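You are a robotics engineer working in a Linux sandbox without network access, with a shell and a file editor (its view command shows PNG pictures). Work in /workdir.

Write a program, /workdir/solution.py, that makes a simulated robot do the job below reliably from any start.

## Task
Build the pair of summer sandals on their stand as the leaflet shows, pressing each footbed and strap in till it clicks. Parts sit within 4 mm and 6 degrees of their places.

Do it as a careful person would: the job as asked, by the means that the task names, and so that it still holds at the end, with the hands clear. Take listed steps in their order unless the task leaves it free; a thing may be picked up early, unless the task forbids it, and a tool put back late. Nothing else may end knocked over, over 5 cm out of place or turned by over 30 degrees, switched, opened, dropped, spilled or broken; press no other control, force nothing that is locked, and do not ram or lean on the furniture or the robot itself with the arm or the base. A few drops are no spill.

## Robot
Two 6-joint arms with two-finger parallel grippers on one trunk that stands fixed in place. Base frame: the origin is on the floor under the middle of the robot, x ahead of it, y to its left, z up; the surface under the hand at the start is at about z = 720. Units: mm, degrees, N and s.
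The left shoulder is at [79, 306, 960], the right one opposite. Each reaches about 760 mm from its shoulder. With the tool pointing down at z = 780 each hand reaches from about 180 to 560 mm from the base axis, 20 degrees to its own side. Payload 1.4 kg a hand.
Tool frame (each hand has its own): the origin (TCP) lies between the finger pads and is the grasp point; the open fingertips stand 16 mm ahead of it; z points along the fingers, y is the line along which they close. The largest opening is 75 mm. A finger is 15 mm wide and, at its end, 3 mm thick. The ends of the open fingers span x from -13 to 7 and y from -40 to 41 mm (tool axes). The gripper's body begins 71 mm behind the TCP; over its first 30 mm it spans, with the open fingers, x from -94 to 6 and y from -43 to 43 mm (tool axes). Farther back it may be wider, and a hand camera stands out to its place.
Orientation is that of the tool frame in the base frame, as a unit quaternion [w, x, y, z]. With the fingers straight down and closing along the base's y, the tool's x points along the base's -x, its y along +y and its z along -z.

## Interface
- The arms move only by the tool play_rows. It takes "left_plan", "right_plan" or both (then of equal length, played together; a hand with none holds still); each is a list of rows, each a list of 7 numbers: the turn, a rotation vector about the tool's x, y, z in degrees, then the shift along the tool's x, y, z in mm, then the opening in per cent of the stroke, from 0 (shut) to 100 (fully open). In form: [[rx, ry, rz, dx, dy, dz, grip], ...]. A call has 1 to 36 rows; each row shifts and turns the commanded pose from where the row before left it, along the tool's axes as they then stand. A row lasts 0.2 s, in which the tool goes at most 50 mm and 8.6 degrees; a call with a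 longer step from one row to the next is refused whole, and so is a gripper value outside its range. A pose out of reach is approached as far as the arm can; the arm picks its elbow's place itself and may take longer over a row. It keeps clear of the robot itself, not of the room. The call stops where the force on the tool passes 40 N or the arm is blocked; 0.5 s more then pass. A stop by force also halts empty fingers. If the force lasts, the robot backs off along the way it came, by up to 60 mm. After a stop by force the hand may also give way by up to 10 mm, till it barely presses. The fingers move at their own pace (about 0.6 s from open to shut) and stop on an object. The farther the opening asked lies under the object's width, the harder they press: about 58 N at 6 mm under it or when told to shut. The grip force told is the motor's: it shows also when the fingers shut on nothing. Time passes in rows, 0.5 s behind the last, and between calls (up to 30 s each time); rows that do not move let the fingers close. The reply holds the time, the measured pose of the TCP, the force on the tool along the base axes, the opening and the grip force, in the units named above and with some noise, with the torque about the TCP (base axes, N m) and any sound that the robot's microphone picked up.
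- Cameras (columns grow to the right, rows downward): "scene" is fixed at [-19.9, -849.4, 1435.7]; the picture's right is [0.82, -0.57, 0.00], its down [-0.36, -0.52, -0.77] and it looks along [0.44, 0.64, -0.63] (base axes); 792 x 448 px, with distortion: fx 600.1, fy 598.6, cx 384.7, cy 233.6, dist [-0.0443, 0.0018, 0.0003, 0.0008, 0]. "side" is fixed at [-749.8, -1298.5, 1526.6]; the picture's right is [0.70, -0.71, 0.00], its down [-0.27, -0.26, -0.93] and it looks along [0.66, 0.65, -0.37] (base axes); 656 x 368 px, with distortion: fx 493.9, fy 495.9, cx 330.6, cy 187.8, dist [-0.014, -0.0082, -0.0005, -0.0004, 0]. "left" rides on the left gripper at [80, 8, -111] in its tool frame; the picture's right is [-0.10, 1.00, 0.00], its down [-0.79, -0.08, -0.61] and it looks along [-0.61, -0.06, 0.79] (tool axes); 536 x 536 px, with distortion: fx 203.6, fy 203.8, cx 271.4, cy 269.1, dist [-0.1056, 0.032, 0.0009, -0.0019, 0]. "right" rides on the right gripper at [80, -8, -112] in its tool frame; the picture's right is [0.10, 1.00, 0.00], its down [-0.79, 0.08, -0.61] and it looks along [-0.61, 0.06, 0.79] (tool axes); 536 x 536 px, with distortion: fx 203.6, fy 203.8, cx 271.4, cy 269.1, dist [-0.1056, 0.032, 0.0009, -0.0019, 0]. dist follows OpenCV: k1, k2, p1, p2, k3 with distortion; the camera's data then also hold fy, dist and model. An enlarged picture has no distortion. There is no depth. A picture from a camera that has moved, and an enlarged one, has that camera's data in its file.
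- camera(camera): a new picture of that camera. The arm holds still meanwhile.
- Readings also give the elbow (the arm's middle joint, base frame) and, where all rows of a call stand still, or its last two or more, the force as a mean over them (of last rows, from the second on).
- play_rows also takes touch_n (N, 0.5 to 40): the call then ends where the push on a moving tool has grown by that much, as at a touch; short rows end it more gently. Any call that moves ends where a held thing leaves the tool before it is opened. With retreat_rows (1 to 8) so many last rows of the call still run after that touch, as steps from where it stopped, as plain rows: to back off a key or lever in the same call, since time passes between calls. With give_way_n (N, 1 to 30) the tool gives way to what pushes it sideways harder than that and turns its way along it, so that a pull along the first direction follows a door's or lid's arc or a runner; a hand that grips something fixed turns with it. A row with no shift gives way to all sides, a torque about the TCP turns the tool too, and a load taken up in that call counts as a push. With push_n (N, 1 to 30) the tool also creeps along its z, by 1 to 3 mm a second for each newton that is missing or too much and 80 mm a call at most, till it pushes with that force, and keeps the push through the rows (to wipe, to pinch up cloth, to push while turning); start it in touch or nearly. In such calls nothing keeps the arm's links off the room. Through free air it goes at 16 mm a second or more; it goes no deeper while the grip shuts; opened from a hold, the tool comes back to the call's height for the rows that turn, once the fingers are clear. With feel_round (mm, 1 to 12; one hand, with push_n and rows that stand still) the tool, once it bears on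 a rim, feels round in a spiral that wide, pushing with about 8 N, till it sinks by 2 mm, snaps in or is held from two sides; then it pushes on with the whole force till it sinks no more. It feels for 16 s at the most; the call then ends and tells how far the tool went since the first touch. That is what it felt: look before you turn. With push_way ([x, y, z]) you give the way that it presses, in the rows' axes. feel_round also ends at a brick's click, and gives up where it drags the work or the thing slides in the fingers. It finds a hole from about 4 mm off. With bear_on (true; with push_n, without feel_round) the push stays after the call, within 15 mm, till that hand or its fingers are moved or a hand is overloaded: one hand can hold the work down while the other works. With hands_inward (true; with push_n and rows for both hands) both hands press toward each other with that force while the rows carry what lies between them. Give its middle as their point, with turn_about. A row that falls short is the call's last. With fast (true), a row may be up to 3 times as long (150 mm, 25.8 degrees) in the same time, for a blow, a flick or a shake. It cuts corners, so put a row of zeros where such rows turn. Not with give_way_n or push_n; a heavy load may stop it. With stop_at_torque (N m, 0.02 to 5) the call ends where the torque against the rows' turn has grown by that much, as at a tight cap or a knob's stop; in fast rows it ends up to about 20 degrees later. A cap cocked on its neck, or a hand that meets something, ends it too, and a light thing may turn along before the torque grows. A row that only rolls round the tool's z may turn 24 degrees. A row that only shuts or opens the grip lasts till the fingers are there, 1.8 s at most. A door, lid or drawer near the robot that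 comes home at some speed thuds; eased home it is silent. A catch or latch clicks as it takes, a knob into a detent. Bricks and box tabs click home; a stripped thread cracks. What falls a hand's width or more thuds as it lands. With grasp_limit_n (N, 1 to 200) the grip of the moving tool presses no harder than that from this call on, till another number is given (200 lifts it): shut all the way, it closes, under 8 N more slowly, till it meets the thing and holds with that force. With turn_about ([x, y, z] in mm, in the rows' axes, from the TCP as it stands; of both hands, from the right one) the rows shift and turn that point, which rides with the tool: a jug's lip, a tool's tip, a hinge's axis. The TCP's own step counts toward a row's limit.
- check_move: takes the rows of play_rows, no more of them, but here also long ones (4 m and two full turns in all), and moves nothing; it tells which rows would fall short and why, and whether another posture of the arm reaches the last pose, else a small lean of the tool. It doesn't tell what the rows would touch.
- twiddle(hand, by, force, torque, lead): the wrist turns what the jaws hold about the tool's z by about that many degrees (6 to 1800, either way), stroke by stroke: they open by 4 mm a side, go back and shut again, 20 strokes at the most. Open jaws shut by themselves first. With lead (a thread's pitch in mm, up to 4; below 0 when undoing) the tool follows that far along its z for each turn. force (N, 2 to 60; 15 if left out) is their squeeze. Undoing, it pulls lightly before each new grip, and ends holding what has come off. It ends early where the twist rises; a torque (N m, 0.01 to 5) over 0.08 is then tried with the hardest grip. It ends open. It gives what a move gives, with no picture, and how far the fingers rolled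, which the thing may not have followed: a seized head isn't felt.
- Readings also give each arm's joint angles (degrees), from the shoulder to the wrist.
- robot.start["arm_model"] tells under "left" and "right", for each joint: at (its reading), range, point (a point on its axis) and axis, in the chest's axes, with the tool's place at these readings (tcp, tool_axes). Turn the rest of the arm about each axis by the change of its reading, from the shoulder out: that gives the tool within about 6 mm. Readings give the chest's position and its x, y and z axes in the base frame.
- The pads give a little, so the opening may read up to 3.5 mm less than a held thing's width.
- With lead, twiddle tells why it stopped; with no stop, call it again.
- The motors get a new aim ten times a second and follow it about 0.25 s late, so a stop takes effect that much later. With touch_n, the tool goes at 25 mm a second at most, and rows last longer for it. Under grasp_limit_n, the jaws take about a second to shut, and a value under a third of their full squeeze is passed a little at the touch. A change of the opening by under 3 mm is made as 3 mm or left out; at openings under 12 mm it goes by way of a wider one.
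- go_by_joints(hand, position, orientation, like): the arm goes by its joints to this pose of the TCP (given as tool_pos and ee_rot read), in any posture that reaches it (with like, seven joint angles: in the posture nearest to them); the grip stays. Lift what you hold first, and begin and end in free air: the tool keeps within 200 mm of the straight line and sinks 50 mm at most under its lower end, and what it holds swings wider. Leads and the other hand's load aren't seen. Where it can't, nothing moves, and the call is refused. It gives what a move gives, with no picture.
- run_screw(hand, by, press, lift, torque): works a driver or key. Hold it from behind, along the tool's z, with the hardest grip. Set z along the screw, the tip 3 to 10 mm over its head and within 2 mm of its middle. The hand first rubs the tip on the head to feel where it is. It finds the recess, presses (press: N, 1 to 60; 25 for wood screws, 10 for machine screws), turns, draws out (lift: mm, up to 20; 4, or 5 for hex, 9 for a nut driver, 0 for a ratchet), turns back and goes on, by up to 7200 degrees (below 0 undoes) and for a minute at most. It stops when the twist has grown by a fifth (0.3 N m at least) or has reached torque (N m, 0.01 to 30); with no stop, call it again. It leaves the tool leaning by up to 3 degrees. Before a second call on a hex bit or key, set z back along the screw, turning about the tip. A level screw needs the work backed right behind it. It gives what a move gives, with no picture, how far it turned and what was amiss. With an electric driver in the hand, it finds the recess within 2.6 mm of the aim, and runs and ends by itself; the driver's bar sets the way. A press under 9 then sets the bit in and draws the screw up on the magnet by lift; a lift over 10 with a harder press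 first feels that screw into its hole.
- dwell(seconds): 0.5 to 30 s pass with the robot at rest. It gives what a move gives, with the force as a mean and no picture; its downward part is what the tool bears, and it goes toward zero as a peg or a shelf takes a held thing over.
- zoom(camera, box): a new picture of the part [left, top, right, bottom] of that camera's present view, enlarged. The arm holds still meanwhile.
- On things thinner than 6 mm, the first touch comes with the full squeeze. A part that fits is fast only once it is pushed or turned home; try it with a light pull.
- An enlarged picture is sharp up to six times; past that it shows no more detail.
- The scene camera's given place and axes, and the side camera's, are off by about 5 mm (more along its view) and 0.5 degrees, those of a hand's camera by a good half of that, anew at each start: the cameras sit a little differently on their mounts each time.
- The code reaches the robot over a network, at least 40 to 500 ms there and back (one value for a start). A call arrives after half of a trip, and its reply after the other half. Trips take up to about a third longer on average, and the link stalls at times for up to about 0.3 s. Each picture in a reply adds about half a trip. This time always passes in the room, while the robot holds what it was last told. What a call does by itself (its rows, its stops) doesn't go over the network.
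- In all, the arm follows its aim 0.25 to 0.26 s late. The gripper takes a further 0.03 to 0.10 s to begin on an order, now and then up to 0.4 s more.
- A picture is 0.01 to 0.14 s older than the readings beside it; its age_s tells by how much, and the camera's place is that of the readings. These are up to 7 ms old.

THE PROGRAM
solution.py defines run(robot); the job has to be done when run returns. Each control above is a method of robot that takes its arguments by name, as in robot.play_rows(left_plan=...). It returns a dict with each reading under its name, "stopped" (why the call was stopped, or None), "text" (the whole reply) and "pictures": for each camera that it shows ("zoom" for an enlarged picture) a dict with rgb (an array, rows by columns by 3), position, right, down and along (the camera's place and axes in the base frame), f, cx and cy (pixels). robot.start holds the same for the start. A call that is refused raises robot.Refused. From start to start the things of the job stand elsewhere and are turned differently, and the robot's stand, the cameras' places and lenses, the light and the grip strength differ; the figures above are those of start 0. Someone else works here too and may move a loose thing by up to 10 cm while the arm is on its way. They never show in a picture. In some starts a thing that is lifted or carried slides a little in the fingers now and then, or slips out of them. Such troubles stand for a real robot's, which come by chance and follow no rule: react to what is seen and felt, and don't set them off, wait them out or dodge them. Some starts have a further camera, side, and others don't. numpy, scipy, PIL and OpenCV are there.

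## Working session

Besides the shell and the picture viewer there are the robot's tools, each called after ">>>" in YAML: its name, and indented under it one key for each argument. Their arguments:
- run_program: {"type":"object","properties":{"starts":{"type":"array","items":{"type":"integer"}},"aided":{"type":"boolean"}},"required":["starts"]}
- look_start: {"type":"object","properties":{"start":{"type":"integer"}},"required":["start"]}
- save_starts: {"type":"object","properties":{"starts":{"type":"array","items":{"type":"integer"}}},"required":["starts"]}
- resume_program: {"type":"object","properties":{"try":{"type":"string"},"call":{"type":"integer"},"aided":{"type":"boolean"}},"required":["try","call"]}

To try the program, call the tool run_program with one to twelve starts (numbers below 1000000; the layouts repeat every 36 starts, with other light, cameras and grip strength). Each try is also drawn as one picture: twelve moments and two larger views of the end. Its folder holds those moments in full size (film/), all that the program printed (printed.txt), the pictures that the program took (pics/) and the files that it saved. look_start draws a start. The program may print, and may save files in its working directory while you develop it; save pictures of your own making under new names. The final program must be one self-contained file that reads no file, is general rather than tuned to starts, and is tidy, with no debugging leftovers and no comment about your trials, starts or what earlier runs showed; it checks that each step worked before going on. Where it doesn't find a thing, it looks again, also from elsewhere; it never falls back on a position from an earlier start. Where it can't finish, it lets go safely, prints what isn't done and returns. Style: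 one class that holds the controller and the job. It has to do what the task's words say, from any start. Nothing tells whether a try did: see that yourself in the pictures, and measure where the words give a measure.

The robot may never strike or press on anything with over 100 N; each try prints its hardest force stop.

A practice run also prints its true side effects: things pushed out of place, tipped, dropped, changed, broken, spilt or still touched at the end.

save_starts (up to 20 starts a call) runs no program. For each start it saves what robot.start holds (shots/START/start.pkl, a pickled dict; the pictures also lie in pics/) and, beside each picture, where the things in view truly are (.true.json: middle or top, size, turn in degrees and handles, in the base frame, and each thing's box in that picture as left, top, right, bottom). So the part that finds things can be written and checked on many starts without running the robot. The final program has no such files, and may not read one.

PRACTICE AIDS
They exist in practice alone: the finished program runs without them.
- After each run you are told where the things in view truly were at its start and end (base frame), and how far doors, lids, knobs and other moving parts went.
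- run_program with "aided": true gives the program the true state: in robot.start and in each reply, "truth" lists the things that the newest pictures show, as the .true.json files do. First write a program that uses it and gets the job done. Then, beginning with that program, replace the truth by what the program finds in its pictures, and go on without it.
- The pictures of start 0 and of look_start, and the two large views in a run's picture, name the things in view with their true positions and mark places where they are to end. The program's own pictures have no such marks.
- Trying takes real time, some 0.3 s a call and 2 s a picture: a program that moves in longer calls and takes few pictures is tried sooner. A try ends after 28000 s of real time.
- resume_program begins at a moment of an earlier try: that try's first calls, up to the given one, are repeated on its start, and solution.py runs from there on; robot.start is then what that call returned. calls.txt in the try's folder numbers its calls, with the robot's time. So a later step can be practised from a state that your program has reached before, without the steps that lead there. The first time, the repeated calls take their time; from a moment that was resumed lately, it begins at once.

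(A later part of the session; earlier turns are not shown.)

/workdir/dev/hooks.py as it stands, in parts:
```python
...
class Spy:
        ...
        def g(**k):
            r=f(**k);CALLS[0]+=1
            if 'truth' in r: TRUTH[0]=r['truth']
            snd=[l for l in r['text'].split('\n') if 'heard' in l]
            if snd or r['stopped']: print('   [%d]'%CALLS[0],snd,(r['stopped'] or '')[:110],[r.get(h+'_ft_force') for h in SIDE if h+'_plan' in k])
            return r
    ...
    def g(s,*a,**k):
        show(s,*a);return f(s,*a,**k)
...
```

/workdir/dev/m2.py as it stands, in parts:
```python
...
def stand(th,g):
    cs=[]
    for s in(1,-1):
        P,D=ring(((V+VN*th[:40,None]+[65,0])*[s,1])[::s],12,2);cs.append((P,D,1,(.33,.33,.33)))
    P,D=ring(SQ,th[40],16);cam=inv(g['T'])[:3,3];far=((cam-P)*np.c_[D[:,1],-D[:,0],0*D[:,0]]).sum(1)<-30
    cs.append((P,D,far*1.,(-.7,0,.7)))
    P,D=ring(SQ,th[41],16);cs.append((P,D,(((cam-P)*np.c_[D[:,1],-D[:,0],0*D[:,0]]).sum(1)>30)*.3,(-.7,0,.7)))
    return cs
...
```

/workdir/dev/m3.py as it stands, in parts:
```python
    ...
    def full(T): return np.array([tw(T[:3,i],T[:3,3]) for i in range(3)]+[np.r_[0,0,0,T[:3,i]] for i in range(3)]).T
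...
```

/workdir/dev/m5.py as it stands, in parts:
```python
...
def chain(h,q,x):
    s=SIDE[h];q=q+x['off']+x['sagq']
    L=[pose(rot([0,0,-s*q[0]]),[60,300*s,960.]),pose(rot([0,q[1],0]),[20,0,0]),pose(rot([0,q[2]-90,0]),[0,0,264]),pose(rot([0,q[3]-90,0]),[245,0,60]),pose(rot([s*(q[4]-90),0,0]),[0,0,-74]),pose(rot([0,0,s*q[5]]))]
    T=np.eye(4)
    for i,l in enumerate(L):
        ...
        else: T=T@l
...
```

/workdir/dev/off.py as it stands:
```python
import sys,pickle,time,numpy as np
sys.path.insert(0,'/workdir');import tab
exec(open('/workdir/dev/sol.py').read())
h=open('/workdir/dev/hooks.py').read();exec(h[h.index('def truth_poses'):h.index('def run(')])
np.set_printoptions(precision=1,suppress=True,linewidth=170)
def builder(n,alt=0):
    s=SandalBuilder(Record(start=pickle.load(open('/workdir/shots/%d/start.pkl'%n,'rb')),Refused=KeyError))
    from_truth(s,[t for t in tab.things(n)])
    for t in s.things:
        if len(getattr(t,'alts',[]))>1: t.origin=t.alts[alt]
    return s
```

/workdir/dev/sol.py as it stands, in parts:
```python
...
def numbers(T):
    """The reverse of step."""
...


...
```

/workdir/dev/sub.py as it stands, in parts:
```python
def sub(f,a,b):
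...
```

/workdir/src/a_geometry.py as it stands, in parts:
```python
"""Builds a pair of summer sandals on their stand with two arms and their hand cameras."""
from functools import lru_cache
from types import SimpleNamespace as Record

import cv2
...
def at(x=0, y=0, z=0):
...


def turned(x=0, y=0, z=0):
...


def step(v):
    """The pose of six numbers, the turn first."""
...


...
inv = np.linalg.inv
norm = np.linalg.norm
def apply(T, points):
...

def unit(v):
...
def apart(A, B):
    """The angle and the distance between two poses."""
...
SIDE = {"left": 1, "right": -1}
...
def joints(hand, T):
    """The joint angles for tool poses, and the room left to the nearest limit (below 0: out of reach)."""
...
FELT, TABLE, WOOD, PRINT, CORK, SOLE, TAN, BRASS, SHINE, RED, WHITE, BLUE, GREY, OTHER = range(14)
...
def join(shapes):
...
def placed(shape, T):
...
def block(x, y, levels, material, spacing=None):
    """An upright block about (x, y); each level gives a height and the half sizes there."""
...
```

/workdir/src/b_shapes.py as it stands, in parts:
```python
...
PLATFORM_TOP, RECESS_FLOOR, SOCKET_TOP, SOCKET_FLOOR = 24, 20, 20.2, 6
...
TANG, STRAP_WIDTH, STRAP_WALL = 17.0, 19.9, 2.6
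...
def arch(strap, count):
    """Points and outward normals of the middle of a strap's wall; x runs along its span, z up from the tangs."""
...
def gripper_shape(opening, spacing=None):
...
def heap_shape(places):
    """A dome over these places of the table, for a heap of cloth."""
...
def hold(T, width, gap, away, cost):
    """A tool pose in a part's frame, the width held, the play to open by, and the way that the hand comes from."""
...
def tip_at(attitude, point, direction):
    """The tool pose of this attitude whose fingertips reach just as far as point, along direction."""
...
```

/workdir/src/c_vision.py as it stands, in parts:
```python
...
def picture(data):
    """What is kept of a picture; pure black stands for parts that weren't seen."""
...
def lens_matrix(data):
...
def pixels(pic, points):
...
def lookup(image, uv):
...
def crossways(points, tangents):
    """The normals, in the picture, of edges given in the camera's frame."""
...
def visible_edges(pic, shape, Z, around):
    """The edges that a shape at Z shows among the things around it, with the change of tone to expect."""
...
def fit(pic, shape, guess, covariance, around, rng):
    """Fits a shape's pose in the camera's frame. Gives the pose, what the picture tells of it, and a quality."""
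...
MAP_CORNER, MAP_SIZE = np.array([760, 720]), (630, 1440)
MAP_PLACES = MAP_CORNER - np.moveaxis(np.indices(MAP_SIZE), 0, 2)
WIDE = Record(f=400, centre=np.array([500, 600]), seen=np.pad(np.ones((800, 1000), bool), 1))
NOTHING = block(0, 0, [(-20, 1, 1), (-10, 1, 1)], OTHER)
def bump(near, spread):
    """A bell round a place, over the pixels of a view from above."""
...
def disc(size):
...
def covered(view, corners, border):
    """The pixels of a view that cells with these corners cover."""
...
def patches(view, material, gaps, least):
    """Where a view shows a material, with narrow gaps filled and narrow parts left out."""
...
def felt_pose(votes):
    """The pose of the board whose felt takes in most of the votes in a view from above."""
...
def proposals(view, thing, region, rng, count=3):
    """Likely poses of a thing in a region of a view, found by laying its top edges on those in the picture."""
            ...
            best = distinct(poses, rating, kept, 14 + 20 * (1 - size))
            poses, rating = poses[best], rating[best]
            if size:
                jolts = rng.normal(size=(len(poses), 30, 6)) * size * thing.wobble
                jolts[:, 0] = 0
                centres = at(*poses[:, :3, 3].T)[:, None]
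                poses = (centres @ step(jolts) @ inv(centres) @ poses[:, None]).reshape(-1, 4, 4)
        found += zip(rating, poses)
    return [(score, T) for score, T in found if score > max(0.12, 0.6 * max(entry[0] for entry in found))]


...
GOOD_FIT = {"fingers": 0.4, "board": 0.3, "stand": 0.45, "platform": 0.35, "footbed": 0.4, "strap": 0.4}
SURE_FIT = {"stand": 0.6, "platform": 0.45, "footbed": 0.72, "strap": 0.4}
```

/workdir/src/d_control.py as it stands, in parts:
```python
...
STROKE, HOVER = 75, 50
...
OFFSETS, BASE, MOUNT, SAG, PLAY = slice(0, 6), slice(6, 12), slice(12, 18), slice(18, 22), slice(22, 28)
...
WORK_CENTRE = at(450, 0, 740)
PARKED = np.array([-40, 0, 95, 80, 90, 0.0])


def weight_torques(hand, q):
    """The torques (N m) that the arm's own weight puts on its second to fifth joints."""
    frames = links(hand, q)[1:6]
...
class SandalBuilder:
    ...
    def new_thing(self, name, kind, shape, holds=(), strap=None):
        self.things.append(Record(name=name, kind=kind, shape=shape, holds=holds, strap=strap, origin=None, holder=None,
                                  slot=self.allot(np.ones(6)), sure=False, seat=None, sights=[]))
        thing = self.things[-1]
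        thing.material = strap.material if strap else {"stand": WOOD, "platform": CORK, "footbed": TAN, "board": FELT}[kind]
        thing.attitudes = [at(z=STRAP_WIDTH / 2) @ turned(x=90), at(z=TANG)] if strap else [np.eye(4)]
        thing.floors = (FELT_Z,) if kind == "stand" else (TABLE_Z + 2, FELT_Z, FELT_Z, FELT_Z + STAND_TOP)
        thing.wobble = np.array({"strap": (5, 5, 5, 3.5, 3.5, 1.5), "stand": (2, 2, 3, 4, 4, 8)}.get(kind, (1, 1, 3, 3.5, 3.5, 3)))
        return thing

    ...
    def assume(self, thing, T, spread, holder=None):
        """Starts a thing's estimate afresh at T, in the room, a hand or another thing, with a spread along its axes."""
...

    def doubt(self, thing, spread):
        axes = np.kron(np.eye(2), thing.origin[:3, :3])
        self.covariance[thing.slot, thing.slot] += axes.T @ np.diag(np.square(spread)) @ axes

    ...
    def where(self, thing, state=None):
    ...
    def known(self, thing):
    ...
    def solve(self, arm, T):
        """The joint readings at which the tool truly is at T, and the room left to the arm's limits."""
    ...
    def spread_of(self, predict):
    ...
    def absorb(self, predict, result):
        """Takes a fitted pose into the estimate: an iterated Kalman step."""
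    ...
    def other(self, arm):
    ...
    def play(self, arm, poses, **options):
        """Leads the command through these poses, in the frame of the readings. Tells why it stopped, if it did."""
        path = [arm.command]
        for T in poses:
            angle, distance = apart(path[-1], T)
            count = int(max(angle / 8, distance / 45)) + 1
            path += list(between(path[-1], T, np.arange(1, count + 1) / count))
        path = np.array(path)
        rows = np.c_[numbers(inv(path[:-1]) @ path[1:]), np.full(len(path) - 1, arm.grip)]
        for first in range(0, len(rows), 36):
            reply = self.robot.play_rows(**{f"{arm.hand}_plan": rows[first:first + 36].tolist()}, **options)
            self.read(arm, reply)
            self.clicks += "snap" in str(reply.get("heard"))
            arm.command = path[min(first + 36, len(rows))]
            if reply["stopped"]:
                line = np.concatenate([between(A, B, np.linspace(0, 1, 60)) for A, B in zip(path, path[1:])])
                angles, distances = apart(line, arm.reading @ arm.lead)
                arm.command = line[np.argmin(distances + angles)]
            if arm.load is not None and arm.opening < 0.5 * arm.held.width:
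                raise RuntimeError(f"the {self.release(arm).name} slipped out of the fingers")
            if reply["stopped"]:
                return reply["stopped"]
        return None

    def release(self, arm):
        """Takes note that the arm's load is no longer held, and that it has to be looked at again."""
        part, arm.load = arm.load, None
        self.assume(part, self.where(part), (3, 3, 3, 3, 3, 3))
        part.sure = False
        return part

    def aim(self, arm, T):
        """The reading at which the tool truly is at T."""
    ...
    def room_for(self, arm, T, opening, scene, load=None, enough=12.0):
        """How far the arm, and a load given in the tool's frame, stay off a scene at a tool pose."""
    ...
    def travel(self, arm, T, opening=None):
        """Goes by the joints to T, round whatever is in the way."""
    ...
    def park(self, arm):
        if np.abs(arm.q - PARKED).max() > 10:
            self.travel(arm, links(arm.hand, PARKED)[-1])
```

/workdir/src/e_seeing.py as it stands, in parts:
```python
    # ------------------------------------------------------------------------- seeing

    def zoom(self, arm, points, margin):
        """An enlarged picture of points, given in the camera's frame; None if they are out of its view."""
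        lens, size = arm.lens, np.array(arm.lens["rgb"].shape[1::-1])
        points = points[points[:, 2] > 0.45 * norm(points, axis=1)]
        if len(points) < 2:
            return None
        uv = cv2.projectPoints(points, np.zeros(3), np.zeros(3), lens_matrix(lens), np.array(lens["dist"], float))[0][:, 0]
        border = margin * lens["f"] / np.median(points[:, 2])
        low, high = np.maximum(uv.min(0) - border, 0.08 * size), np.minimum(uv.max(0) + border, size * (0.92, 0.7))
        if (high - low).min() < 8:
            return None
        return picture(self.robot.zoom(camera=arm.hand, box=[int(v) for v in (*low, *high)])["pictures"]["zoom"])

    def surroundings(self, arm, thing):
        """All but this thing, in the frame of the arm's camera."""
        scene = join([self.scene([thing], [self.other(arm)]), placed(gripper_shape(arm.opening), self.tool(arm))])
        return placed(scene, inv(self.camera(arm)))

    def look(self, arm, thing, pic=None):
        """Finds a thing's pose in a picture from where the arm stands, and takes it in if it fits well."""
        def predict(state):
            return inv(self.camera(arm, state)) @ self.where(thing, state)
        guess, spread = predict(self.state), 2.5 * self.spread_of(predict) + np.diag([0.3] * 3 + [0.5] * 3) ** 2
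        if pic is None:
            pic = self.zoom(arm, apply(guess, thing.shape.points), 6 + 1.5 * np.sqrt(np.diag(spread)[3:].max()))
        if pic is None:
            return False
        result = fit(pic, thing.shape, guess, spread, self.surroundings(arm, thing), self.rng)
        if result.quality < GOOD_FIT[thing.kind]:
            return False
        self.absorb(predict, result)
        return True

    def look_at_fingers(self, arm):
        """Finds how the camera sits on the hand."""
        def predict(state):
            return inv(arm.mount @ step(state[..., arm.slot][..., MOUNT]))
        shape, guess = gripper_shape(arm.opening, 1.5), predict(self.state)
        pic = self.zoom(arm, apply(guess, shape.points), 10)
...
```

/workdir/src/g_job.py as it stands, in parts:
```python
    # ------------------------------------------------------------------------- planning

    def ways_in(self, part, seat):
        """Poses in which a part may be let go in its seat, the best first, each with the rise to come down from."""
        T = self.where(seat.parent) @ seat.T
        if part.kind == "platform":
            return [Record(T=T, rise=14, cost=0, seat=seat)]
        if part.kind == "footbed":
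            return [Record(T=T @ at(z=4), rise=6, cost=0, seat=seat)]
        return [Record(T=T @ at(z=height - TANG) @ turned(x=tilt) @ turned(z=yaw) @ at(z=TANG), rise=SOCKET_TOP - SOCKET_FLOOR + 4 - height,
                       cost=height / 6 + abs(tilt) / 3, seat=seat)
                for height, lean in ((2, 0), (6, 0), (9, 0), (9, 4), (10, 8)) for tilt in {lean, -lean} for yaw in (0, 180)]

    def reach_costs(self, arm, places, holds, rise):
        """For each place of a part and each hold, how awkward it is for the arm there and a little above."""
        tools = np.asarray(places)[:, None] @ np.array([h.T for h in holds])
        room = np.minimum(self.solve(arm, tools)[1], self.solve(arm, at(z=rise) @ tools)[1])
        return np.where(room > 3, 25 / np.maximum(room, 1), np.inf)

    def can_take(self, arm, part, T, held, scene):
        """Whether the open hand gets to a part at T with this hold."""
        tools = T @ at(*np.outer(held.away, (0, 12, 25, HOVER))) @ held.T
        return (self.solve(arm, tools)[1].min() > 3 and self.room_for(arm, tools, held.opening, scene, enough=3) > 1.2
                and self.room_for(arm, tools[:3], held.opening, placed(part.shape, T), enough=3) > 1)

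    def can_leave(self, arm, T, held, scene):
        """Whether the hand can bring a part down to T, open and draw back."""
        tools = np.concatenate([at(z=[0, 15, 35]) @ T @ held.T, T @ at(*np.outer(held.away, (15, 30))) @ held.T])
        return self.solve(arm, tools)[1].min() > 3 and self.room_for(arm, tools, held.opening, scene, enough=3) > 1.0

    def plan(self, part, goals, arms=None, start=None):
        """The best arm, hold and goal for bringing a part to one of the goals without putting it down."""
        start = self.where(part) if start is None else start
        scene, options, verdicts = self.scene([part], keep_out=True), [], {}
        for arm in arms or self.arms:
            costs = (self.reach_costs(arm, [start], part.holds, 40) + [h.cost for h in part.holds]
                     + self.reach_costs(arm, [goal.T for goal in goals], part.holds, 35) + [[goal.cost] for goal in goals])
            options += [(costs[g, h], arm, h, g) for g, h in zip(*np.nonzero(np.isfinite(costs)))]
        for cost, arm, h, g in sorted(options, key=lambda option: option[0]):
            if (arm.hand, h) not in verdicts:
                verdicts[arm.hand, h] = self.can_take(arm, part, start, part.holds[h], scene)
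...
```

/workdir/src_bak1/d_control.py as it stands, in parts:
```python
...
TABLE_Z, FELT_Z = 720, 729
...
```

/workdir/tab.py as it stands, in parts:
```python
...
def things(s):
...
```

```bash
cd /workdir/dev && python3 - <<'EOF'
from sub import sub
sub('src/d_control.py','''                raise RuntimeError(f"the {self.release(arm).name} slipped out of the fingers")
''','''                part, arm.load = arm.load, None
                self.forget(part)
                raise RuntimeError(f"the {part.name} slipped out of the fingers")
''')
sub('src/d_control.py','''    def release(self, arm):
        """Takes note that the arm's load is no longer held, and that it has to be looked at again."""
        part, arm.load = arm.load, None
        self.assume(part, self.where(part), (3, 3, 3, 3, 3, 3))
        part.sure = False
        return part

''','')
sub('src/d_control.py','''    def doubt(self, thing, spread):''','''    def forget(self, thing):
        thing.near = self.where(thing)[:2, 3]
        thing.origin, thing.holder, thing.sure = None, None, False

    def doubt(self, thing, spread):''')
sub('src/d_control.py',"sure=False, seat=None, sights=[]))","sure=False, near=WORK_CENTRE[:2, 3], seat=None, sights=[]))")
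sub('src/d_control.py','''        if np.abs(arm.q - PARKED).max() > 10:''','''        if arm.load is None and np.abs(arm.q - PARKED).max() > 10:''')
sub('src/d_control.py','''PARKED = np.array([-40, 0, 95, 80, 90, 0.0])
''','''PARKED = np.array([-40, 0, 95, 80, 90, 0.0])
JOINT_STIFFNESS = np.radians([80, 80, 80, 10, 10, 10])  # N m per degree
JUMP = np.array([5, 5, 5, 7, 7, 7])  # how far a thing may have been nudged, or have slid in the fingers
MOVE_COST = 12
''')
open('/workdir/src/e_seeing.py','w').write('''
    # ------------------------------------------------------------------------- seeing

    def zoom(self, arm, points, margin):
        """An enlarged picture of points, given in the camera's frame; None if they are out of its view."""
        lens, size = arm.lens, np.array(arm.lens["rgb"].shape[1::-1])
        points = points[points[:, 2] > 0.45 * norm(points, axis=1)]
        if len(points) < 2:
            return None
        uv = cv2.projectPoints(points, np.zeros(3), np.zeros(3), lens_matrix(lens), np.array(lens["dist"], float))[0][:, 0]
        border = margin * lens["f"] / np.median(points[:, 2])
        low, high = np.maximum(uv.min(0) - border, 0.08 * size), np.minimum(uv.max(0) + border, size * (0.92, 0.7))
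        if (high - low).min() < 8:
            return None
        return picture(self.robot.zoom(camera=arm.hand, box=[int(v) for v in (*low, *high)])["pictures"]["zoom"])

    def look(self, arm, thing):
        """Finds a thing's pose in a picture from where the arm stands, and takes it in if it fits well."""
        def predict(state):
            return inv(self.camera(arm, state)) @ self.where(thing, state)
        guess, spread = predict(self.state), 2.5 * self.spread_of(predict) + np.diag([0.3] * 3 + [0.5] * 3) ** 2
        pic = self.zoom(arm, apply(guess, thing.shape.points), 10 + 1.5 * np.sqrt(np.diag(spread)[3:].max()))
        if pic is None:
            return False
        around = join([self.scene([thing], [self.other(arm)]), placed(gripper_shape(arm.opening), self.tool(arm))])
        around = placed(around, inv(self.camera(arm)))
        result = fit(pic, thing.shape, guess, spread, around, self.rng)
        if result.count and result.quality < 0.7 and thing is not self.board:
            moved = fit(pic, thing.shape, guess, spread + np.diag(JUMP ** 2), around, self.rng)
            if moved.quality > max(result.quality + 0.15, 0.52) and moved.count > max(0.8 * result.count, 25):
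                self.doubt(thing, JUMP)
                result = moved
        if result.quality < GOOD_FIT[thing.kind]:
            return False
        self.absorb(predict, result)
        return True

    def look_at_fingers(self, arm):
        """Finds how the camera sits on the hand."""
        def predict(state):
            return inv(arm.mount @ step(state[..., arm.slot][..., MOUNT]))
        shape, guess = gripper_shape(arm.opening, 1.5), predict(self.state)
        pic = self.zoom(arm, apply(guess, shape.points), 10)
        result = fit(pic, shape, guess, 1.5 * self.spread_of(predict) + 0.01 * np.eye(6), NOTHING, self.rng)
        if result.quality >= GOOD_FIT["fingers"]:
            self.absorb(predict, result)
        return result.quality >= GOOD_FIT["fingers"]

    def viewpoints(self, arm, target, distances, steepness=0.35, ahead=10, haste=0.7, count=2500):
        """Free tool poses in reach whose camera has the target in view; with haste the near ones tend to come first."""
        azimuth, height = self.rng.uniform(0, 2 * np.pi, count), self.rng.uniform(steepness, 1, count)
        sight = -np.c_[np.sqrt(1 - height ** 2)[:, None] * np.c_[np.cos(azimuth), np.sin(azimuth)], height]
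        aside = unit(np.cross(sight, self.rng.normal(size=(count, 3))))
        tools = np.tile(np.eye(4), (count, 1, 1))
        tools[:, :3, :3] = np.stack([np.cross(aside, sight), aside, sight], -1)
        tools = tools @ turned(self.rng.uniform(-15, 15, count), ahead + self.rng.uniform(-5, 5, count))
        tools[:, :3, 3] = target - sight * self.rng.uniform(*distances, (count, 1)) - tools[:, :3, :3] @ arm.mount[:3, 3]
        q, room = self.solve(arm, tools)
        efforts = norm((q - arm.q) * (1, 1, 1, 0.7, 0.7, 0.5), axis=1)
        usable = np.nonzero((room > 10) & (np.abs(q[:, 4] - 90) < 55) & (tools[:, 0, 3] > 200))[0]
        scene = self.scene((), [self.other(arm)], keep_out=True)
        if not all(self.known(thing) for thing in self.things):
            scene = join([scene, block(450, 0, [(TABLE_Z, 300, 700), (TABLE_Z + 105, 300, 700)], OTHER)])
        for k in usable[np.argsort((efforts ** haste * self.rng.uniform(0.3, 1, count))[usable])][:150]:
            if self.room_for(arm, tools[k], STROKE, scene, enough=35) >= 35:
                yield tools[k], haste * efforts[k]

    def inspect(self, arm, thing, distances=(190, 300), choices=10, haste=1):
        """Goes to where a look at the thing promises to tell most, and looks."""
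        def predict(state):
            return self.where(thing, state)
        T, spread = predict(self.state), self.spread_of(predict)
        around = self.scene([thing], [self.other(arm)])
        rated = []
        for tool, effort in self.viewpoints(arm, apply(T, thing.shape.points).mean(0), distances, haste=haste):
            camera = tool @ arm.mount
            Z, hiding = inv(camera) @ T, join([around, placed(gripper_shape(STROKE), tool)])
            edges = visible_edges(WIDE, thing.shape, Z, placed(hiding, inv(camera)))
            normals = crossways(apply(Z, edges.points), edges.tangents @ Z[:3, :3].T)
            moves = (pixels(WIDE, apply(Z @ step(1e-3 * np.eye(7, 6, -1)), edges.points)) * normals).sum(-1)
            slopes = (moves[1:] - moves[0]) / 1e-3
            left = np.trace(inv(inv(spread + np.eye(6)) + (slopes * edges.weights) @ slopes.T / 10))
            sight = unit(camera[:3, 3] - T[:3, 3])
            stale = sum(max(0, sight @ other - 0.8) * 10 for other in thing.sights[-4:])
            rated.append((np.log(left) + effort / 150 + stale, tool, sight))
            if len(rated) == choices:
                break
        if not rated:
            return False
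        _, tool, sight = min(rated, key=lambda entry: entry[0])
        thing.sights.append(sight)
        self.travel(arm, tool, STROKE)
        return self.look(arm, thing)

    def free_arm(self, y):
        """The empty hand that is nearer to a place; the other one makes way."""
        arm = max((arm for arm in self.arms if arm.load is None), key=lambda arm: SIDE[arm.hand] * y)
        self.park(self.other(arm))
        return arm

    def confirm(self, thing):
        """Checks and refines a thing's pose by looks from two sides."""
        arm, looks = self.free_arm(self.where(thing)[1, 3]), []
        while max(looks.count(True), looks.count(False)) < 2:
            looks.append(self.inspect(arm, thing, (240, 350)))
        thing.sure = looks[-1]
        if not thing.sure:
            self.forget(thing)
        elif self.known(self.board):
            self.look(arm, self.board)

    # ------------------------------------------------------------------------- searching

    def overview(self, arm, spot):
        """Goes over a spot and takes a view of the table from straight above, one pixel to the millimetre."""
        for tool, _ in self.viewpoints(arm, np.r_[spot, FELT_Z], (380, 450), 0.87, 15):
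            if tool[2, 3] > FELT_Z + 190 and abs(tool[1, 1]) > 0.85:
                break
        else:
            return None
        self.travel(arm, tool, STROKE)
        camera = self.camera(arm)
        above = at(*camera[:3, 3]) @ turned(z=-90) @ turned(x=180)
        mosaic = {"rgb": np.zeros(MAP_SIZE + (3,), np.uint8), "f": camera[2, 3] - FELT_Z,
                  "cx": MAP_CORNER[1] - camera[1, 3], "cy": MAP_CORNER[0] - camera[0, 3]}
        for left in (0.08, 0.36, 0.64):
            for top in (0.04, 0.32):
                box = np.array([left, top, left + 0.29, top + 0.29]) * len(arm.lens["rgb"])
                tile = self.robot.zoom(camera=arm.hand, box=[int(v) for v in box])["pictures"]["zoom"]
                warp = lens_matrix(mosaic) @ (inv(above) @ camera)[:3, :3] @ inv(lens_matrix(tile))
                cv2.warpPerspective(cv2.GaussianBlur(tile["rgb"], (0, 0), 0.8), warp, MAP_SIZE[::-1], mosaic["rgb"],
                                    borderMode=cv2.BORDER_TRANSPARENT)
        view = Record(**vars(picture(mosaic)), camera=above, arm=arm)
        view.seen &= ~covered(view, placed(gripper_shape(arm.opening), self.tool(arm)).corners[1:], 21)
        view.cloth = patches(view, RED, 19, 41)
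        return view

    def overviews(self, near, spread):
        """Views from above, each of the place where a thing that hasn't been seen yet most likely is."""
        odds = bump(near, spread) * (np.abs(MAP_PLACES - (440, 0)) < (250, 660)).all(2)
        for _ in range(20):
            spot = MAP_PLACES[np.unravel_index(cv2.blur(odds, (351, 251)).argmax(), MAP_SIZE)]
            odds *= 1 - 0.6 * bump(spot, 130)
            view = self.overview(self.free_arm(spot[1]), np.clip(spot, (300, -520), (530, 520)))
            if view is not None:
                odds[view.seen] *= 0.15
                yield view

    def recognise(self, view, thing):
        """Looks for a lost thing in a view from above, and starts its estimate where it fits best."""
        region, twins = ~view.cloth, [other for other in self.things if self.known(other) and other.material == thing.material]
        if self.known(self.board):
            x, y = np.moveaxis((MAP_PLACES - self.where(self.board)[:2, 3]) @ self.where(self.board)[:2, :2], 2, 0)
            region &= (y > -215) & (y < np.where(np.abs(x) < 300, 190, 320))
        for twin in twins:
            region &= ~covered(view, placed(twin.shape, self.where(twin)).corners, 15)
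        around, least, best = placed(self.scene(), inv(view.camera)), SURE_FIT[thing.kind], None
        for T in proposals(view, thing, region, self.rng):
            axes = np.kron(np.eye(2), T[:3, :3])
            spread = axes.T @ np.diag(thing.wobble * (1.2, 1.2, 0.7, 0.8, 0.8, 2)) ** 2 @ axes
            result = fit(view, thing.shape, inv(view.camera) @ T, spread, around, self.rng)
            T, shown = view.camera @ result.Z, lookup(view.seen, pixels(view, apply(result.Z, thing.shape.points))).mean()
            if result.quality > least and shown > 0.75 and all(apart(T, self.where(twin))[1] > 20 for twin in twins):
                least, best = result.quality, T
        if best is not None and thing is self.stand:
            sight = best[:3, 3] - view.camera[:3, 3]
            place = view.camera[:3, 3] + sight * (FELT_Z - view.camera[2, 3]) / sight[2]
            self.assume(thing, at(*place) @ turned(z=np.degrees(np.arctan2(*best[1::-1, 0]))), (0.1, 0.1, 5, 25, 25, 0.2))
            self.look(view.arm, thing)
        elif best is not None:
            self.assume(thing, best, thing.wobble * (1, 1, 0.7, 0, 0, 0) + (0, 0, 0, 6, 6, 5))
        return best is not None

    def find(self, things, views):
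        """Goes through views from above till all these things are found and confirmed."""
        for view in views:
            for thing in [thing for thing in things if not thing.sure and self.recognise(view, thing)]:
                self.confirm(thing)
            if all(thing.sure for thing in things):
                return
        raise RuntimeError("can't find the " + ", ".join(thing.name for thing in things if not thing.sure))

    def locate(self, thing):
        """Makes sure of a thing that is in doubt: near its last place first, then farther round it."""
        if self.known(thing):
            self.doubt(thing, 0.5 * JUMP * ((0, 0, 1, 1, 1, 0) if thing is self.stand else 1))
            self.confirm(thing)
        if not thing.sure:
            self.find([thing], self.overviews(thing.near, 110))

    def survey(self):
        """Finds the stand, learns the arms' errors on it, then finds the board, the clutter and the parts."""
        for arm in self.arms:
            if not any(self.look_at_fingers(arm) for _ in range(4)):
                raise RuntimeError(f"the {arm.hand} camera doesn't see its fingers")
        self.locate(self.stand)
        for arm in self.arms:
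            self.park(self.other(arm))
            looks = (self.inspect(arm, self.stand, (300, 420), 4, 0.2) for _ in range(10))
            if len(list(islice(filter(None, looks), 4))) < 4:
                raise RuntimeError(f"the {arm.hand} camera doesn't see the stand")
        search = self.overviews(self.where(self.stand)[:2, 3], (190, 600))
        views = list(islice(search, 5))
        votes = sum(view.seen * (patches(view, FELT, 5, 15) - 0.25) for view in views)
        self.assume(self.board, felt_pose(votes), (0.1, 0.1, 1.5, 7, 7, 0.3))
        self.board.sure = True
        cloth = sum(view.seen * (view.cloth - 0.5) for view in views) > 0
        count, labels, sizes, _ = cv2.connectedComponentsWithStats(cloth.astype(np.uint8))
        self.clutter = [heap_shape(MAP_PLACES[labels == k]) for k in range(1, count) if sizes[k, 4] > 5000]
        self.find(self.things, chain(views, search))
''')
sub('src/a_geometry.py',"from functools import lru_cache\n","from functools import lru_cache\nfrom itertools import chain, islice, permutations\n")
sub('src/c_vision.py',"return [(score, T) for score, T in found if","return [T for score, T in found if")
open('/workdir/src/f_plan.py','w').write('''
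    # ------------------------------------------------------------------------- planning

    def ways_in(self, part, seat):
        """Poses in which a part may be let go in its seat, each with the rise to come down from."""
        T = self.where(seat.parent) @ seat.T
        if part.kind == "platform":
            return [Record(T=T, rise=14, cost=0, seat=seat)]
        if part.kind == "footbed":
            return [Record(T=T @ at(z=4), rise=6, cost=0, seat=seat)]
        return [Record(T=T @ at(z=height - TANG) @ turned(x=tilt) @ turned(z=yaw) @ at(z=TANG),
                       rise=SOCKET_TOP - SOCKET_FLOOR + 4 - height, cost=height / 6 + abs(tilt) / 3, seat=seat)
                for height, lean in ((2, 0), (6, 0), (9, 0), (9, 4), (10, 8)) for tilt in {lean, -lean} for yaw in (0, 180)]

    def rest_places(self, part, scene):
        """Poses in which a part would lie flat and free on the felt, the table or the stand."""
        heights, tops = np.full(MAP_SIZE, 2000, np.float32), scene.corners[..., 2].max(1)
        for k in np.argsort(tops):
            outline = cv2.convexHull((MAP_CORNER - scene.corners[k, :, :2])[:, ::-1].astype(np.int32))
            cv2.fillConvexPoly(heights, outline, tops[k] if scene.materials[k] in (FELT, TABLE, WOOD, PRINT) else 2000)
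        rng = np.random.default_rng(0)
        x, y, yaws = rng.uniform((-600, -150, 0), (600, 150, 360), (80000, 3)).T
        poses = self.where(self.board) @ at(x, y) @ turned(z=yaws) @ part.attitudes[0]
        outline = part.shape.points[rng.permutation(len(part.shape.points))[:80]]
        bearing = outline * (1 if part.kind == "strap" else 0.75)
        floors = lookup(heights, (MAP_CORNER - poses[:, :2, 3])[:, ::-1])
        highest, lowest = cv2.dilate(heights, disc(17)), cv2.erode(heights, disc(5))
        free = np.nonzero((floors < 1000) & (np.abs(poses[:, 1, 3]) < 600))[0]
        for rim, foot in zip(outline, bearing):
            u, v = ((MAP_CORNER - poses[free, :2] @ np.r_[point, 1])[:, ::-1] for point in (rim, foot))
            free = free[(lookup(highest, u) < floors[free] + 2) & (lookup(lowest, v) > floors[free] - 2)]
        cells = np.round(np.c_[x / 30, y / 30, yaws / 10][free])
        free = rng.permutation(free[np.unique(cells, axis=0, return_index=True)[1]])[:400]
        return [Record(T=at(z=floors[k] - poses[k, 2, 3] + part.attitudes[0][2, 3]) @ poses[k], rise=10, cost=0, seat=None)
                for k in free]

    def reach_costs(self, arm, part, places, holds):
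        """For each place of a part and each hold, how awkward it is for the arm there and a little above."""
        tools = places[:, None] @ np.array([held.T for held in holds])
        body = np.array([(x, y, -71, 1) for x in (-94, 6) for y in (-43, 43)])
        floors = apply(places, part.shape.centres)[..., 2].min(1) - 25
        usable = ((tools[:, :, 2] @ body.T).min(2) > floors[:, None]) & (joints(arm.hand, tools)[1] > -3)
        room = np.zeros(usable.shape)
        room[usable] = np.minimum(self.solve(arm, tools[usable])[1], self.solve(arm, at(z=35) @ tools[usable])[1])
        return np.where(room > 3, 25 / np.maximum(room, 1), np.inf)

    def is_free(self, arm, tools, opening, scene, margin):
        return (self.solve(arm, tools)[1].min() > 2 + margin
                and all(self.room_for(arm, T, opening, scene, enough=3) > margin for T in tools))

    def can_take(self, arm, part, T, held, scene, margin=1.2):
        """Whether the open hand gets to a part at T with this hold."""
        tools = T @ at(*np.outer(held.away, (0, 12, 25, HOVER))) @ held.T
        return (self.is_free(arm, tools, held.opening, scene, margin)
                and self.is_free(arm, tools[:3], held.opening, placed(part.shape, T), margin - 0.2))

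    def can_leave(self, arm, T, held, scene, margin=1.0):
        """Whether the hand can bring a part down to T, open and draw back."""
        tools = np.concatenate([at(z=[0, 15, 35]) @ T @ held.T, T @ at(*np.outer(held.away, (15, 30))) @ held.T])
        return self.is_free(arm, tools, held.opening, scene, margin)

    def plan(self, part, seat):
        """The first move of the cheapest way to bring a part into a seat; with no seat, to any free place."""
        scene = self.scene([part], keep_out=True)
        goals = self.ways_in(part, seat) if seat else self.rest_places(part, scene)
        move = self.cheapest_way(part, [], goals, scene)
        if seat and (move is None or move.cost > 2 * MOVE_COST + 6):
            move = self.cheapest_way(part, self.rest_places(part, scene), goals, scene)
        return move

    def cheapest_way(self, part, rests, goals, scene):
        """Searches ways of up to three moves by reach alone, and strikes out what collides till a way holds."""
        places = [Record(T=self.where(part), cost=np.inf)] + rests + goals
        poses, is_goal = np.array([place.T for place in places]), np.arange(len(places)) > len(rests)
        grips = [(arm, held) for arm in self.arms for held in part.holds]
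        reach = [self.reach_costs(arm, part, poses, part.holds) for arm in self.arms]
        holder = next((arm for arm in self.arms if arm.load is part), None)
        if holder:
            grips.append((holder, Record(**{**vars(holder.held), "T": inv(self.where(part)) @ self.tool(holder)})))
            reach.append(self.reach_costs(holder, part, poses, [grips[-1][1]]))
        takes = np.hstack(reach) + [held.cost for _, held in grips]
        puts = np.hstack(reach) + [[place.cost] for place in places]
        if holder:
            takes[0], takes[:, -1], takes[0, -1] = np.inf, np.inf, 0

        @lru_cache(None)
        def works(taking, place, grip):
            arm, held = grips[grip]
            if holder and grip == len(grips) - 1:
                return taking or self.can_leave(arm, poses[place], held, scene, 0)
            return self.can_take(arm, part, poses[place], held, scene) if taking else self.can_leave(arm, poses[place], held, scene)

        while True:
            to_go, layers = np.where(is_goal, 0, np.inf), []
            for _ in range(3 if rests else 1):
                after = puts + to_go[:, None]
                total = takes + after.min(0) + MOVE_COST
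                to_go = np.where(is_goal, 0, total.min(1))
                layers.append((total.argmin(1), after.argmin(0)))
            if np.isinf(to_go[0]):
                return None
            place, checks = 0, []
            for grip_at, place_for in reversed(layers):
                if not is_goal[place]:
                    checks += [(True, place, grip_at[place]), (False, place_for[grip_at[place]], grip_at[place])]
                    place = place_for[grip_at[place]]
            failed = [check for check in checks if not works(*check)]
            for taking, place, grip in failed:
                (takes if taking else puts)[place, grip] = np.inf
            if not failed:
                arm, held = grips[checks[0][2]]
                return Record(cost=to_go[0], arm=arm, held=held, goal=places[checks[1][1]])

    def choose(self, seats):
        """Shares the loose parts out among the open seats of a step, and gives the pair to begin with."""
        parts = [part for part in self.things if part.seat is None and any(part.name == seat.name for seat in seats)]
        costs = np.full((len(parts), len(seats)), 1e6)
        for (i, part), (j, seat) in product(enumerate(parts), enumerate(seats)):
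            if part.name == seat.name:
                move = self.plan(part, seat) if len(seats) > 1 else None
                costs[i, j] = move.cost if move else 1e3
        pairs = min((list(enumerate(order)) for order in permutations(range(len(seats)))),
                    key=lambda pairs: sum(costs[pair] for pair in pairs))
        # The awkward part goes first, while there is most room, unless it can't be had yet.
        i, j = max(pairs, key=lambda pair: costs[pair] % 1e3)
        return parts[i], seats[j]
''')
sub('src/a_geometry.py',"islice, permutations","islice, permutations, product")
EOF
cat > p2.py <<'EOF'
from off import *
import tab
def shorts(s,n):
    t=[t for t in tab.things(n) if 'shorts' in t['name']]
    if not t: return
    c=np.array(t[0]['centre'][:2]);g=np.mgrid[-115:116:4,-115:116:4].reshape(2,-1).T
    s.clutter=[heap_shape(c+(-5,0)+g[((np.abs(g)/(122,108))**2.6).sum(1)<1])]
if __name__=='__main__':
 for n in map(int,sys.argv[1:]):
  s=builder(n);shorts(s,n);out=[];t0=time.time()
  for seats in s.steps:
    while (op:=[o for o in seats if not o.done]):
        if any(p.origin is None for p in s.things if p.name==op[0].name): out.append('?');break
        p,o=s.choose(op);tag=p.name[0]+p.kind[0]+':'
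        for k in range(4):
            m=s.plan(p,o)
            if m is None: tag+='NONE';break
            tag+='%s%.0f'%(m.arm.hand[0],m.cost-MOVE_COST)
            if m.goal.seat: break
            tag+='>(%d,%d,%d)'%tuple(m.goal.T[:3,3]);p.origin=m.goal.T
        p.origin=s.where(o.parent)@o.T;p.seat=o;o.done=True;out.append(tag)
  print(n,' '.join(out),'%.0fs'%(time.time()-t0),flush=True)
EOF
mv ../src/g_job.py /workdir/src_bak1/g_job_old.py; sh build.sh; export OMP_NUM_THREADS=1; (timeout 550 python3 p2.py 0 5 22 33 & timeout 550 python3 p2.py 28 34 1 3; wait)
```

```text
0 lp:l1 rp:r1 rf:l5 lf:r1 rs:r22>(357,125,738)l7 rs:l4 ws:l4 ws:r2 bs:r2 bs:r2 7s
28 lp:l15>(386,-17,743)r1 rp:r1 rf:l3 lf:r1 rs:l22>(424,142,738)l7 rs:r7 ws:r8 ws:l5 bs:l2 bs:r2 10s
5 lp:l17>(344,565,720)l4 rp:l8 lf:r18>(375,-171,729)l5 rf:l1 rs:l10 rs:r3 ws:l19>(356,557,729)l3 ws:r9 bs:l4 bs:l2 13s
34 lp:l1 rp:r1 rf:l7 lf:r1 rs:r10 rs:l3 ws:r21>(262,130,738)l6 ws:l19>(360,175,738)l4 bs:r2 bs:r2 19s
22 rp:r15>(342,-61,743)l2 lp:r31>(494,-325,729)r16>(340,-382,729)r1 rf:l16>(431,180,729)l2 lf:r15>(439,-385,729)r1 rs:r19>(379,108,738)l4 rs:l2 ws:r11 ws:l8 bs:r2 bs:r2 9s
33 lp:l4 rp:r1 rf:l8 lf:r2 rs:r9 rs:NONE ws:l6 ws:r6 bs:r4 bs:r3 4s
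1 lp:l1 rp:r1 rf:l4 lf:NONE rs:l21>(393,218,738)l6 rs:r8 ws:r5 ws:l4 bs:l2 bs:r2 10s
3 lp:l1 rp:r1 lf:r3 rf:l3 rs:r22>(366,-597,729)r7 rs:l10 ws:r4 ws:l4 bs:r3 bs:l3 12s
```

```bash
cd /workdir/dev && cat > p3.py <<'EOF'
from p2 import *
def why(n,name,k=0,upto=2):
    s=builder(n);shorts(s,n)
    for seats in s.steps[:upto]:
        for o in seats:
            p=[p for p in s.things if p.name==o.name][0];p.origin=s.where(o.parent)@o.T
    p=[p for p in s.things if p.name==name][k];T=s.where(p);print(numbers(T),[ (t['centre'],t.get('top_z')) for t in tab.things(n) if 'shorts' in t['name']])
    sc=s.scene([p],keep_out=True)
    for arm in s.arms:
        c=s.reach_costs(arm,p,T[None],p.holds)[0];ok=np.nonzero(np.isfinite(c))[0];print(arm.hand,len(ok))
        for h in ok[:14]:
            H=p.holds[h];tools=T@at(*np.outer(H.away,(0,12,25,HOVER)))@H.T
            print('  ',h,'w%.0f'%H.width,(T@H.T)[:3,2].round(2),'room',s.solve(arm,tools)[1],[round(s.room_for(arm,t,H.opening,sc),1) for t in tools],round(s.room_for(arm,tools[0],H.opening,placed(p.shape,T)),1))
why(33,'red strap');why(1,'left footbed',0,1)
EOF
python3 p3.py; python3 -c "
import sys;sys.path.insert(0,'/workdir');import tab
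print([t for t in tab.things(1) if t['name']=='left footbed'])"
```

```text
[  0.   0.   2. 552. 325. 746.] [([459.0, 469.0, 754.0], 835.0)]
left 19
   4 w20 [ 0.3  0.  -1. ] room [42.9 41.7 40.1 36.3] [np.float64(12.0), np.float64(12.0), np.float64(12.0), np.float64(12.0)] 7.2
   5 w20 [ 0.5  0.  -0.9] room [75.7 74.7 72.4 67.9] [np.float64(12.0), np.float64(12.0), np.float64(12.0), np.float64(12.0)] 7.2
   6 w20 [ 0.7  0.  -0.7] room [60.1 60.4 60.8 62.1] [np.float64(12.0), np.float64(12.0), np.float64(12.0), np.float64(12.0)] 7.2
   17 w3 [0.5 0.8 0. ] room [8.4 9.4 9.1 6.4] [np.float64(-26.0), np.float64(-26.2), np.float64(-26.0), np.float64(-25.6)] 8.1
   18 w3 [0.5 0.8 0. ] room [8.8 9.8 8.7 5.9] [np.float64(-26.4), np.float64(-26.2), np.float64(-26.0), np.float64(-25.5)] 8.6
   71 w3 [ 0.3  0.9 -0.2] room [ 10.1   7.6  -0.7 -17.1] [np.float64(-9.6), np.float64(-9.6), np.float64(-9.6), np.float64(-9.6)] 6.3
   72 w3 [ 0.3  0.9 -0.2] room [ 10.    5.1  -3.3 -19.8] [np.float64(-9.6), np.float64(-9.6), np.float64(-9.6), np.float64(-9.6)] 7.0
   73 w3 [ 0.5  0.8 -0.3] room [18.  17.3 16.5 15.4] [np.float64(-3.2), np.float64(-3.2), np.float64(-3.2), np.float64(-3.2)] 5.6
   74 w3 [ 0.5  0.8 -0.3] room [17.8 17.  16.3 15.2] [np.float64(-3.2), np.float64(-3.2), np.float64(-3.2), np.float64(-3.2)] 6.8
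   75 w3 [ 0.6  0.7 -0.3] room [27.7 26.7 25.6 23.8] [np.float64(1.1), np.float64(1.1), np.float64(1.1), np.float64(1.1)] 4.1
   76 w3 [ 0.6  0.7 -0.3] room [27.3 26.4 25.3 23.6] [np.float64(1.1), np.float64(1.1), np.float64(1.1), np.float64(1.1)] 5.9
   178 w3 [ 0.6 -0.8 -0. ] room [10.   8.9  7.4  4.8] [np.float64(-50.1), np.float64(-49.9), np.float64(-50.5), np.float64(-46.8)] 8.2
   179 w3 [ 0.6 -0.8 -0. ] room [9.8 8.4 7.  4.3] [np.float64(-47.0), np.float64(-47.2), np.float64(-47.6), np.float64(-47.3)] 8.7
   181 w3 [ 0.7 -0.7 -0. ] room [3.2 4.3 5.6 8.2] [np.float64(-46.7), np.float64(-51.1), np.float64(-50.1), np.float64(-53.9)] 8.1
right 0
[   0.     0.    -4.   599.8 -526.8  720. ] [([409.0, 519.0, 754.0], 835.0)]
left 0
right 0
[{'name': 'left footbed', 'centre': [603.0, -527.0, 733.0], 'size': [80.0, 227.0, 12.0], 'yaw': -4.0, 'tilt': 4, 'foot_top_z': [720.0, 746.0], 'box': [402, 239, 493, 307]}]
```

```bash
cd /workdir/dev && cat > p4.py <<'EOF'
from p2 import *
def prep(n,name,k=0,upto=2):
    s=builder(n);shorts(s,n)
    for seats in s.steps[:upto]:
        for o in seats:
            p=[p for p in s.things if p.name==o.name][0];p.origin=s.where(o.parent)@o.T
    p=[p for p in s.things if p.name==name][k];return s,p,s.where(p),s.scene([p],keep_out=True)
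s,p,T,sc=prep(33,'red strap');arm=s.arms[0]
line,normals=arch(p.strap,13)
for k in range(1,12):
  for flip in (1,-1):
    closing=flip*normals[k];wall=np.eye(4);wall[:3,:3]=np.c_[np.cross(closing,(0,1,0)),closing,(0,1,0)]
    for swing in range(-35,66,10):
        att=wall@turned(y=-swing);pt=line[k]+(0,4,0)+wall[:3,0]*6*np.tan(np.radians(18-swing));H=tip_at(att,pt,(0,1,0))
        tools=T@at(y=-np.array([0,12,25,50]))@H;r=s.solve(arm,tools)[1].min()
        if r>3:
            c=min(s.room_for(arm,t,20.6,sc) for t in tools);o=s.room_for(arm,tools[0],20.6,placed(p.shape,T))
            if c>-3: print(k,flip,swing,(T@H)[:3,2].round(2),'r%.0f c%.1f o%.1f'%(r,c,o))
s,p,T,sc=prep(1,'left footbed',0,1);arm=s.arms[1];T=T@at(z=7)
for y in (-42,-28,-10,5,20):
    out=[]
    for lean in (42,49,56,63,70):
        for skew,tilt in ((0,0),(15,0),(0,8)):
            best=-999
            for yaw in (90,-90):
                for a in (1,-1):
                    H=tip_at(turned(z=yaw+a*skew)@turned(x=a*tilt)@turned(y=180-lean),np.array([0,y,4]),(0,0,-1))
                    best=max(best,s.solve(arm,at(z=[0,35])@T@H)[1].min())
            out.append('%4.0f'%best)
        out.append('|')
    print(y,*out)
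EOF
python3 p4.py
```

```text
1 1 65 [ 0.2  0.4 -0.9] r12 c7.7 o-1.5
2 1 45 [ 0.4  0.7 -0.5] r25 c1.9 o3.3
2 1 55 [ 0.5  0.6 -0.6] r41 c12.0 o1.2
2 1 65 [ 0.6  0.4 -0.7] r41 c12.0 o-1.1
3 1 45 [ 0.6  0.7 -0.3] r24 c1.1 o5.0
3 1 55 [ 0.7  0.6 -0.4] r34 c11.1 o3.6
3 1 65 [ 0.8  0.5 -0.4] r37 c12.0 o0.9
4 1 35 [ 0.5  0.8 -0.1] r10 c-1.9 o7.6
-42  -15    9    7 |  -10   20   10 |   -6   29   13 |   -3   34   14 |   -0   29   15 |
-28  -13   11    8 |   -9   21   11 |   -6   30   13 |   -3   33   14 |   -2   28   14 |
-10  -12   13   10 |   -9   22   12 |   -6   31   13 |   -5   32   13 |   -4   26   11 |
5  -11   14   10 |   -9   23   12 |   -7   31   13 |   -6   31   11 |   -7   25    9 |
20  -11   14   11 |   -9   23   12 |   -8   30   12 |   -8   30   10 |  -10   24    6 |
```

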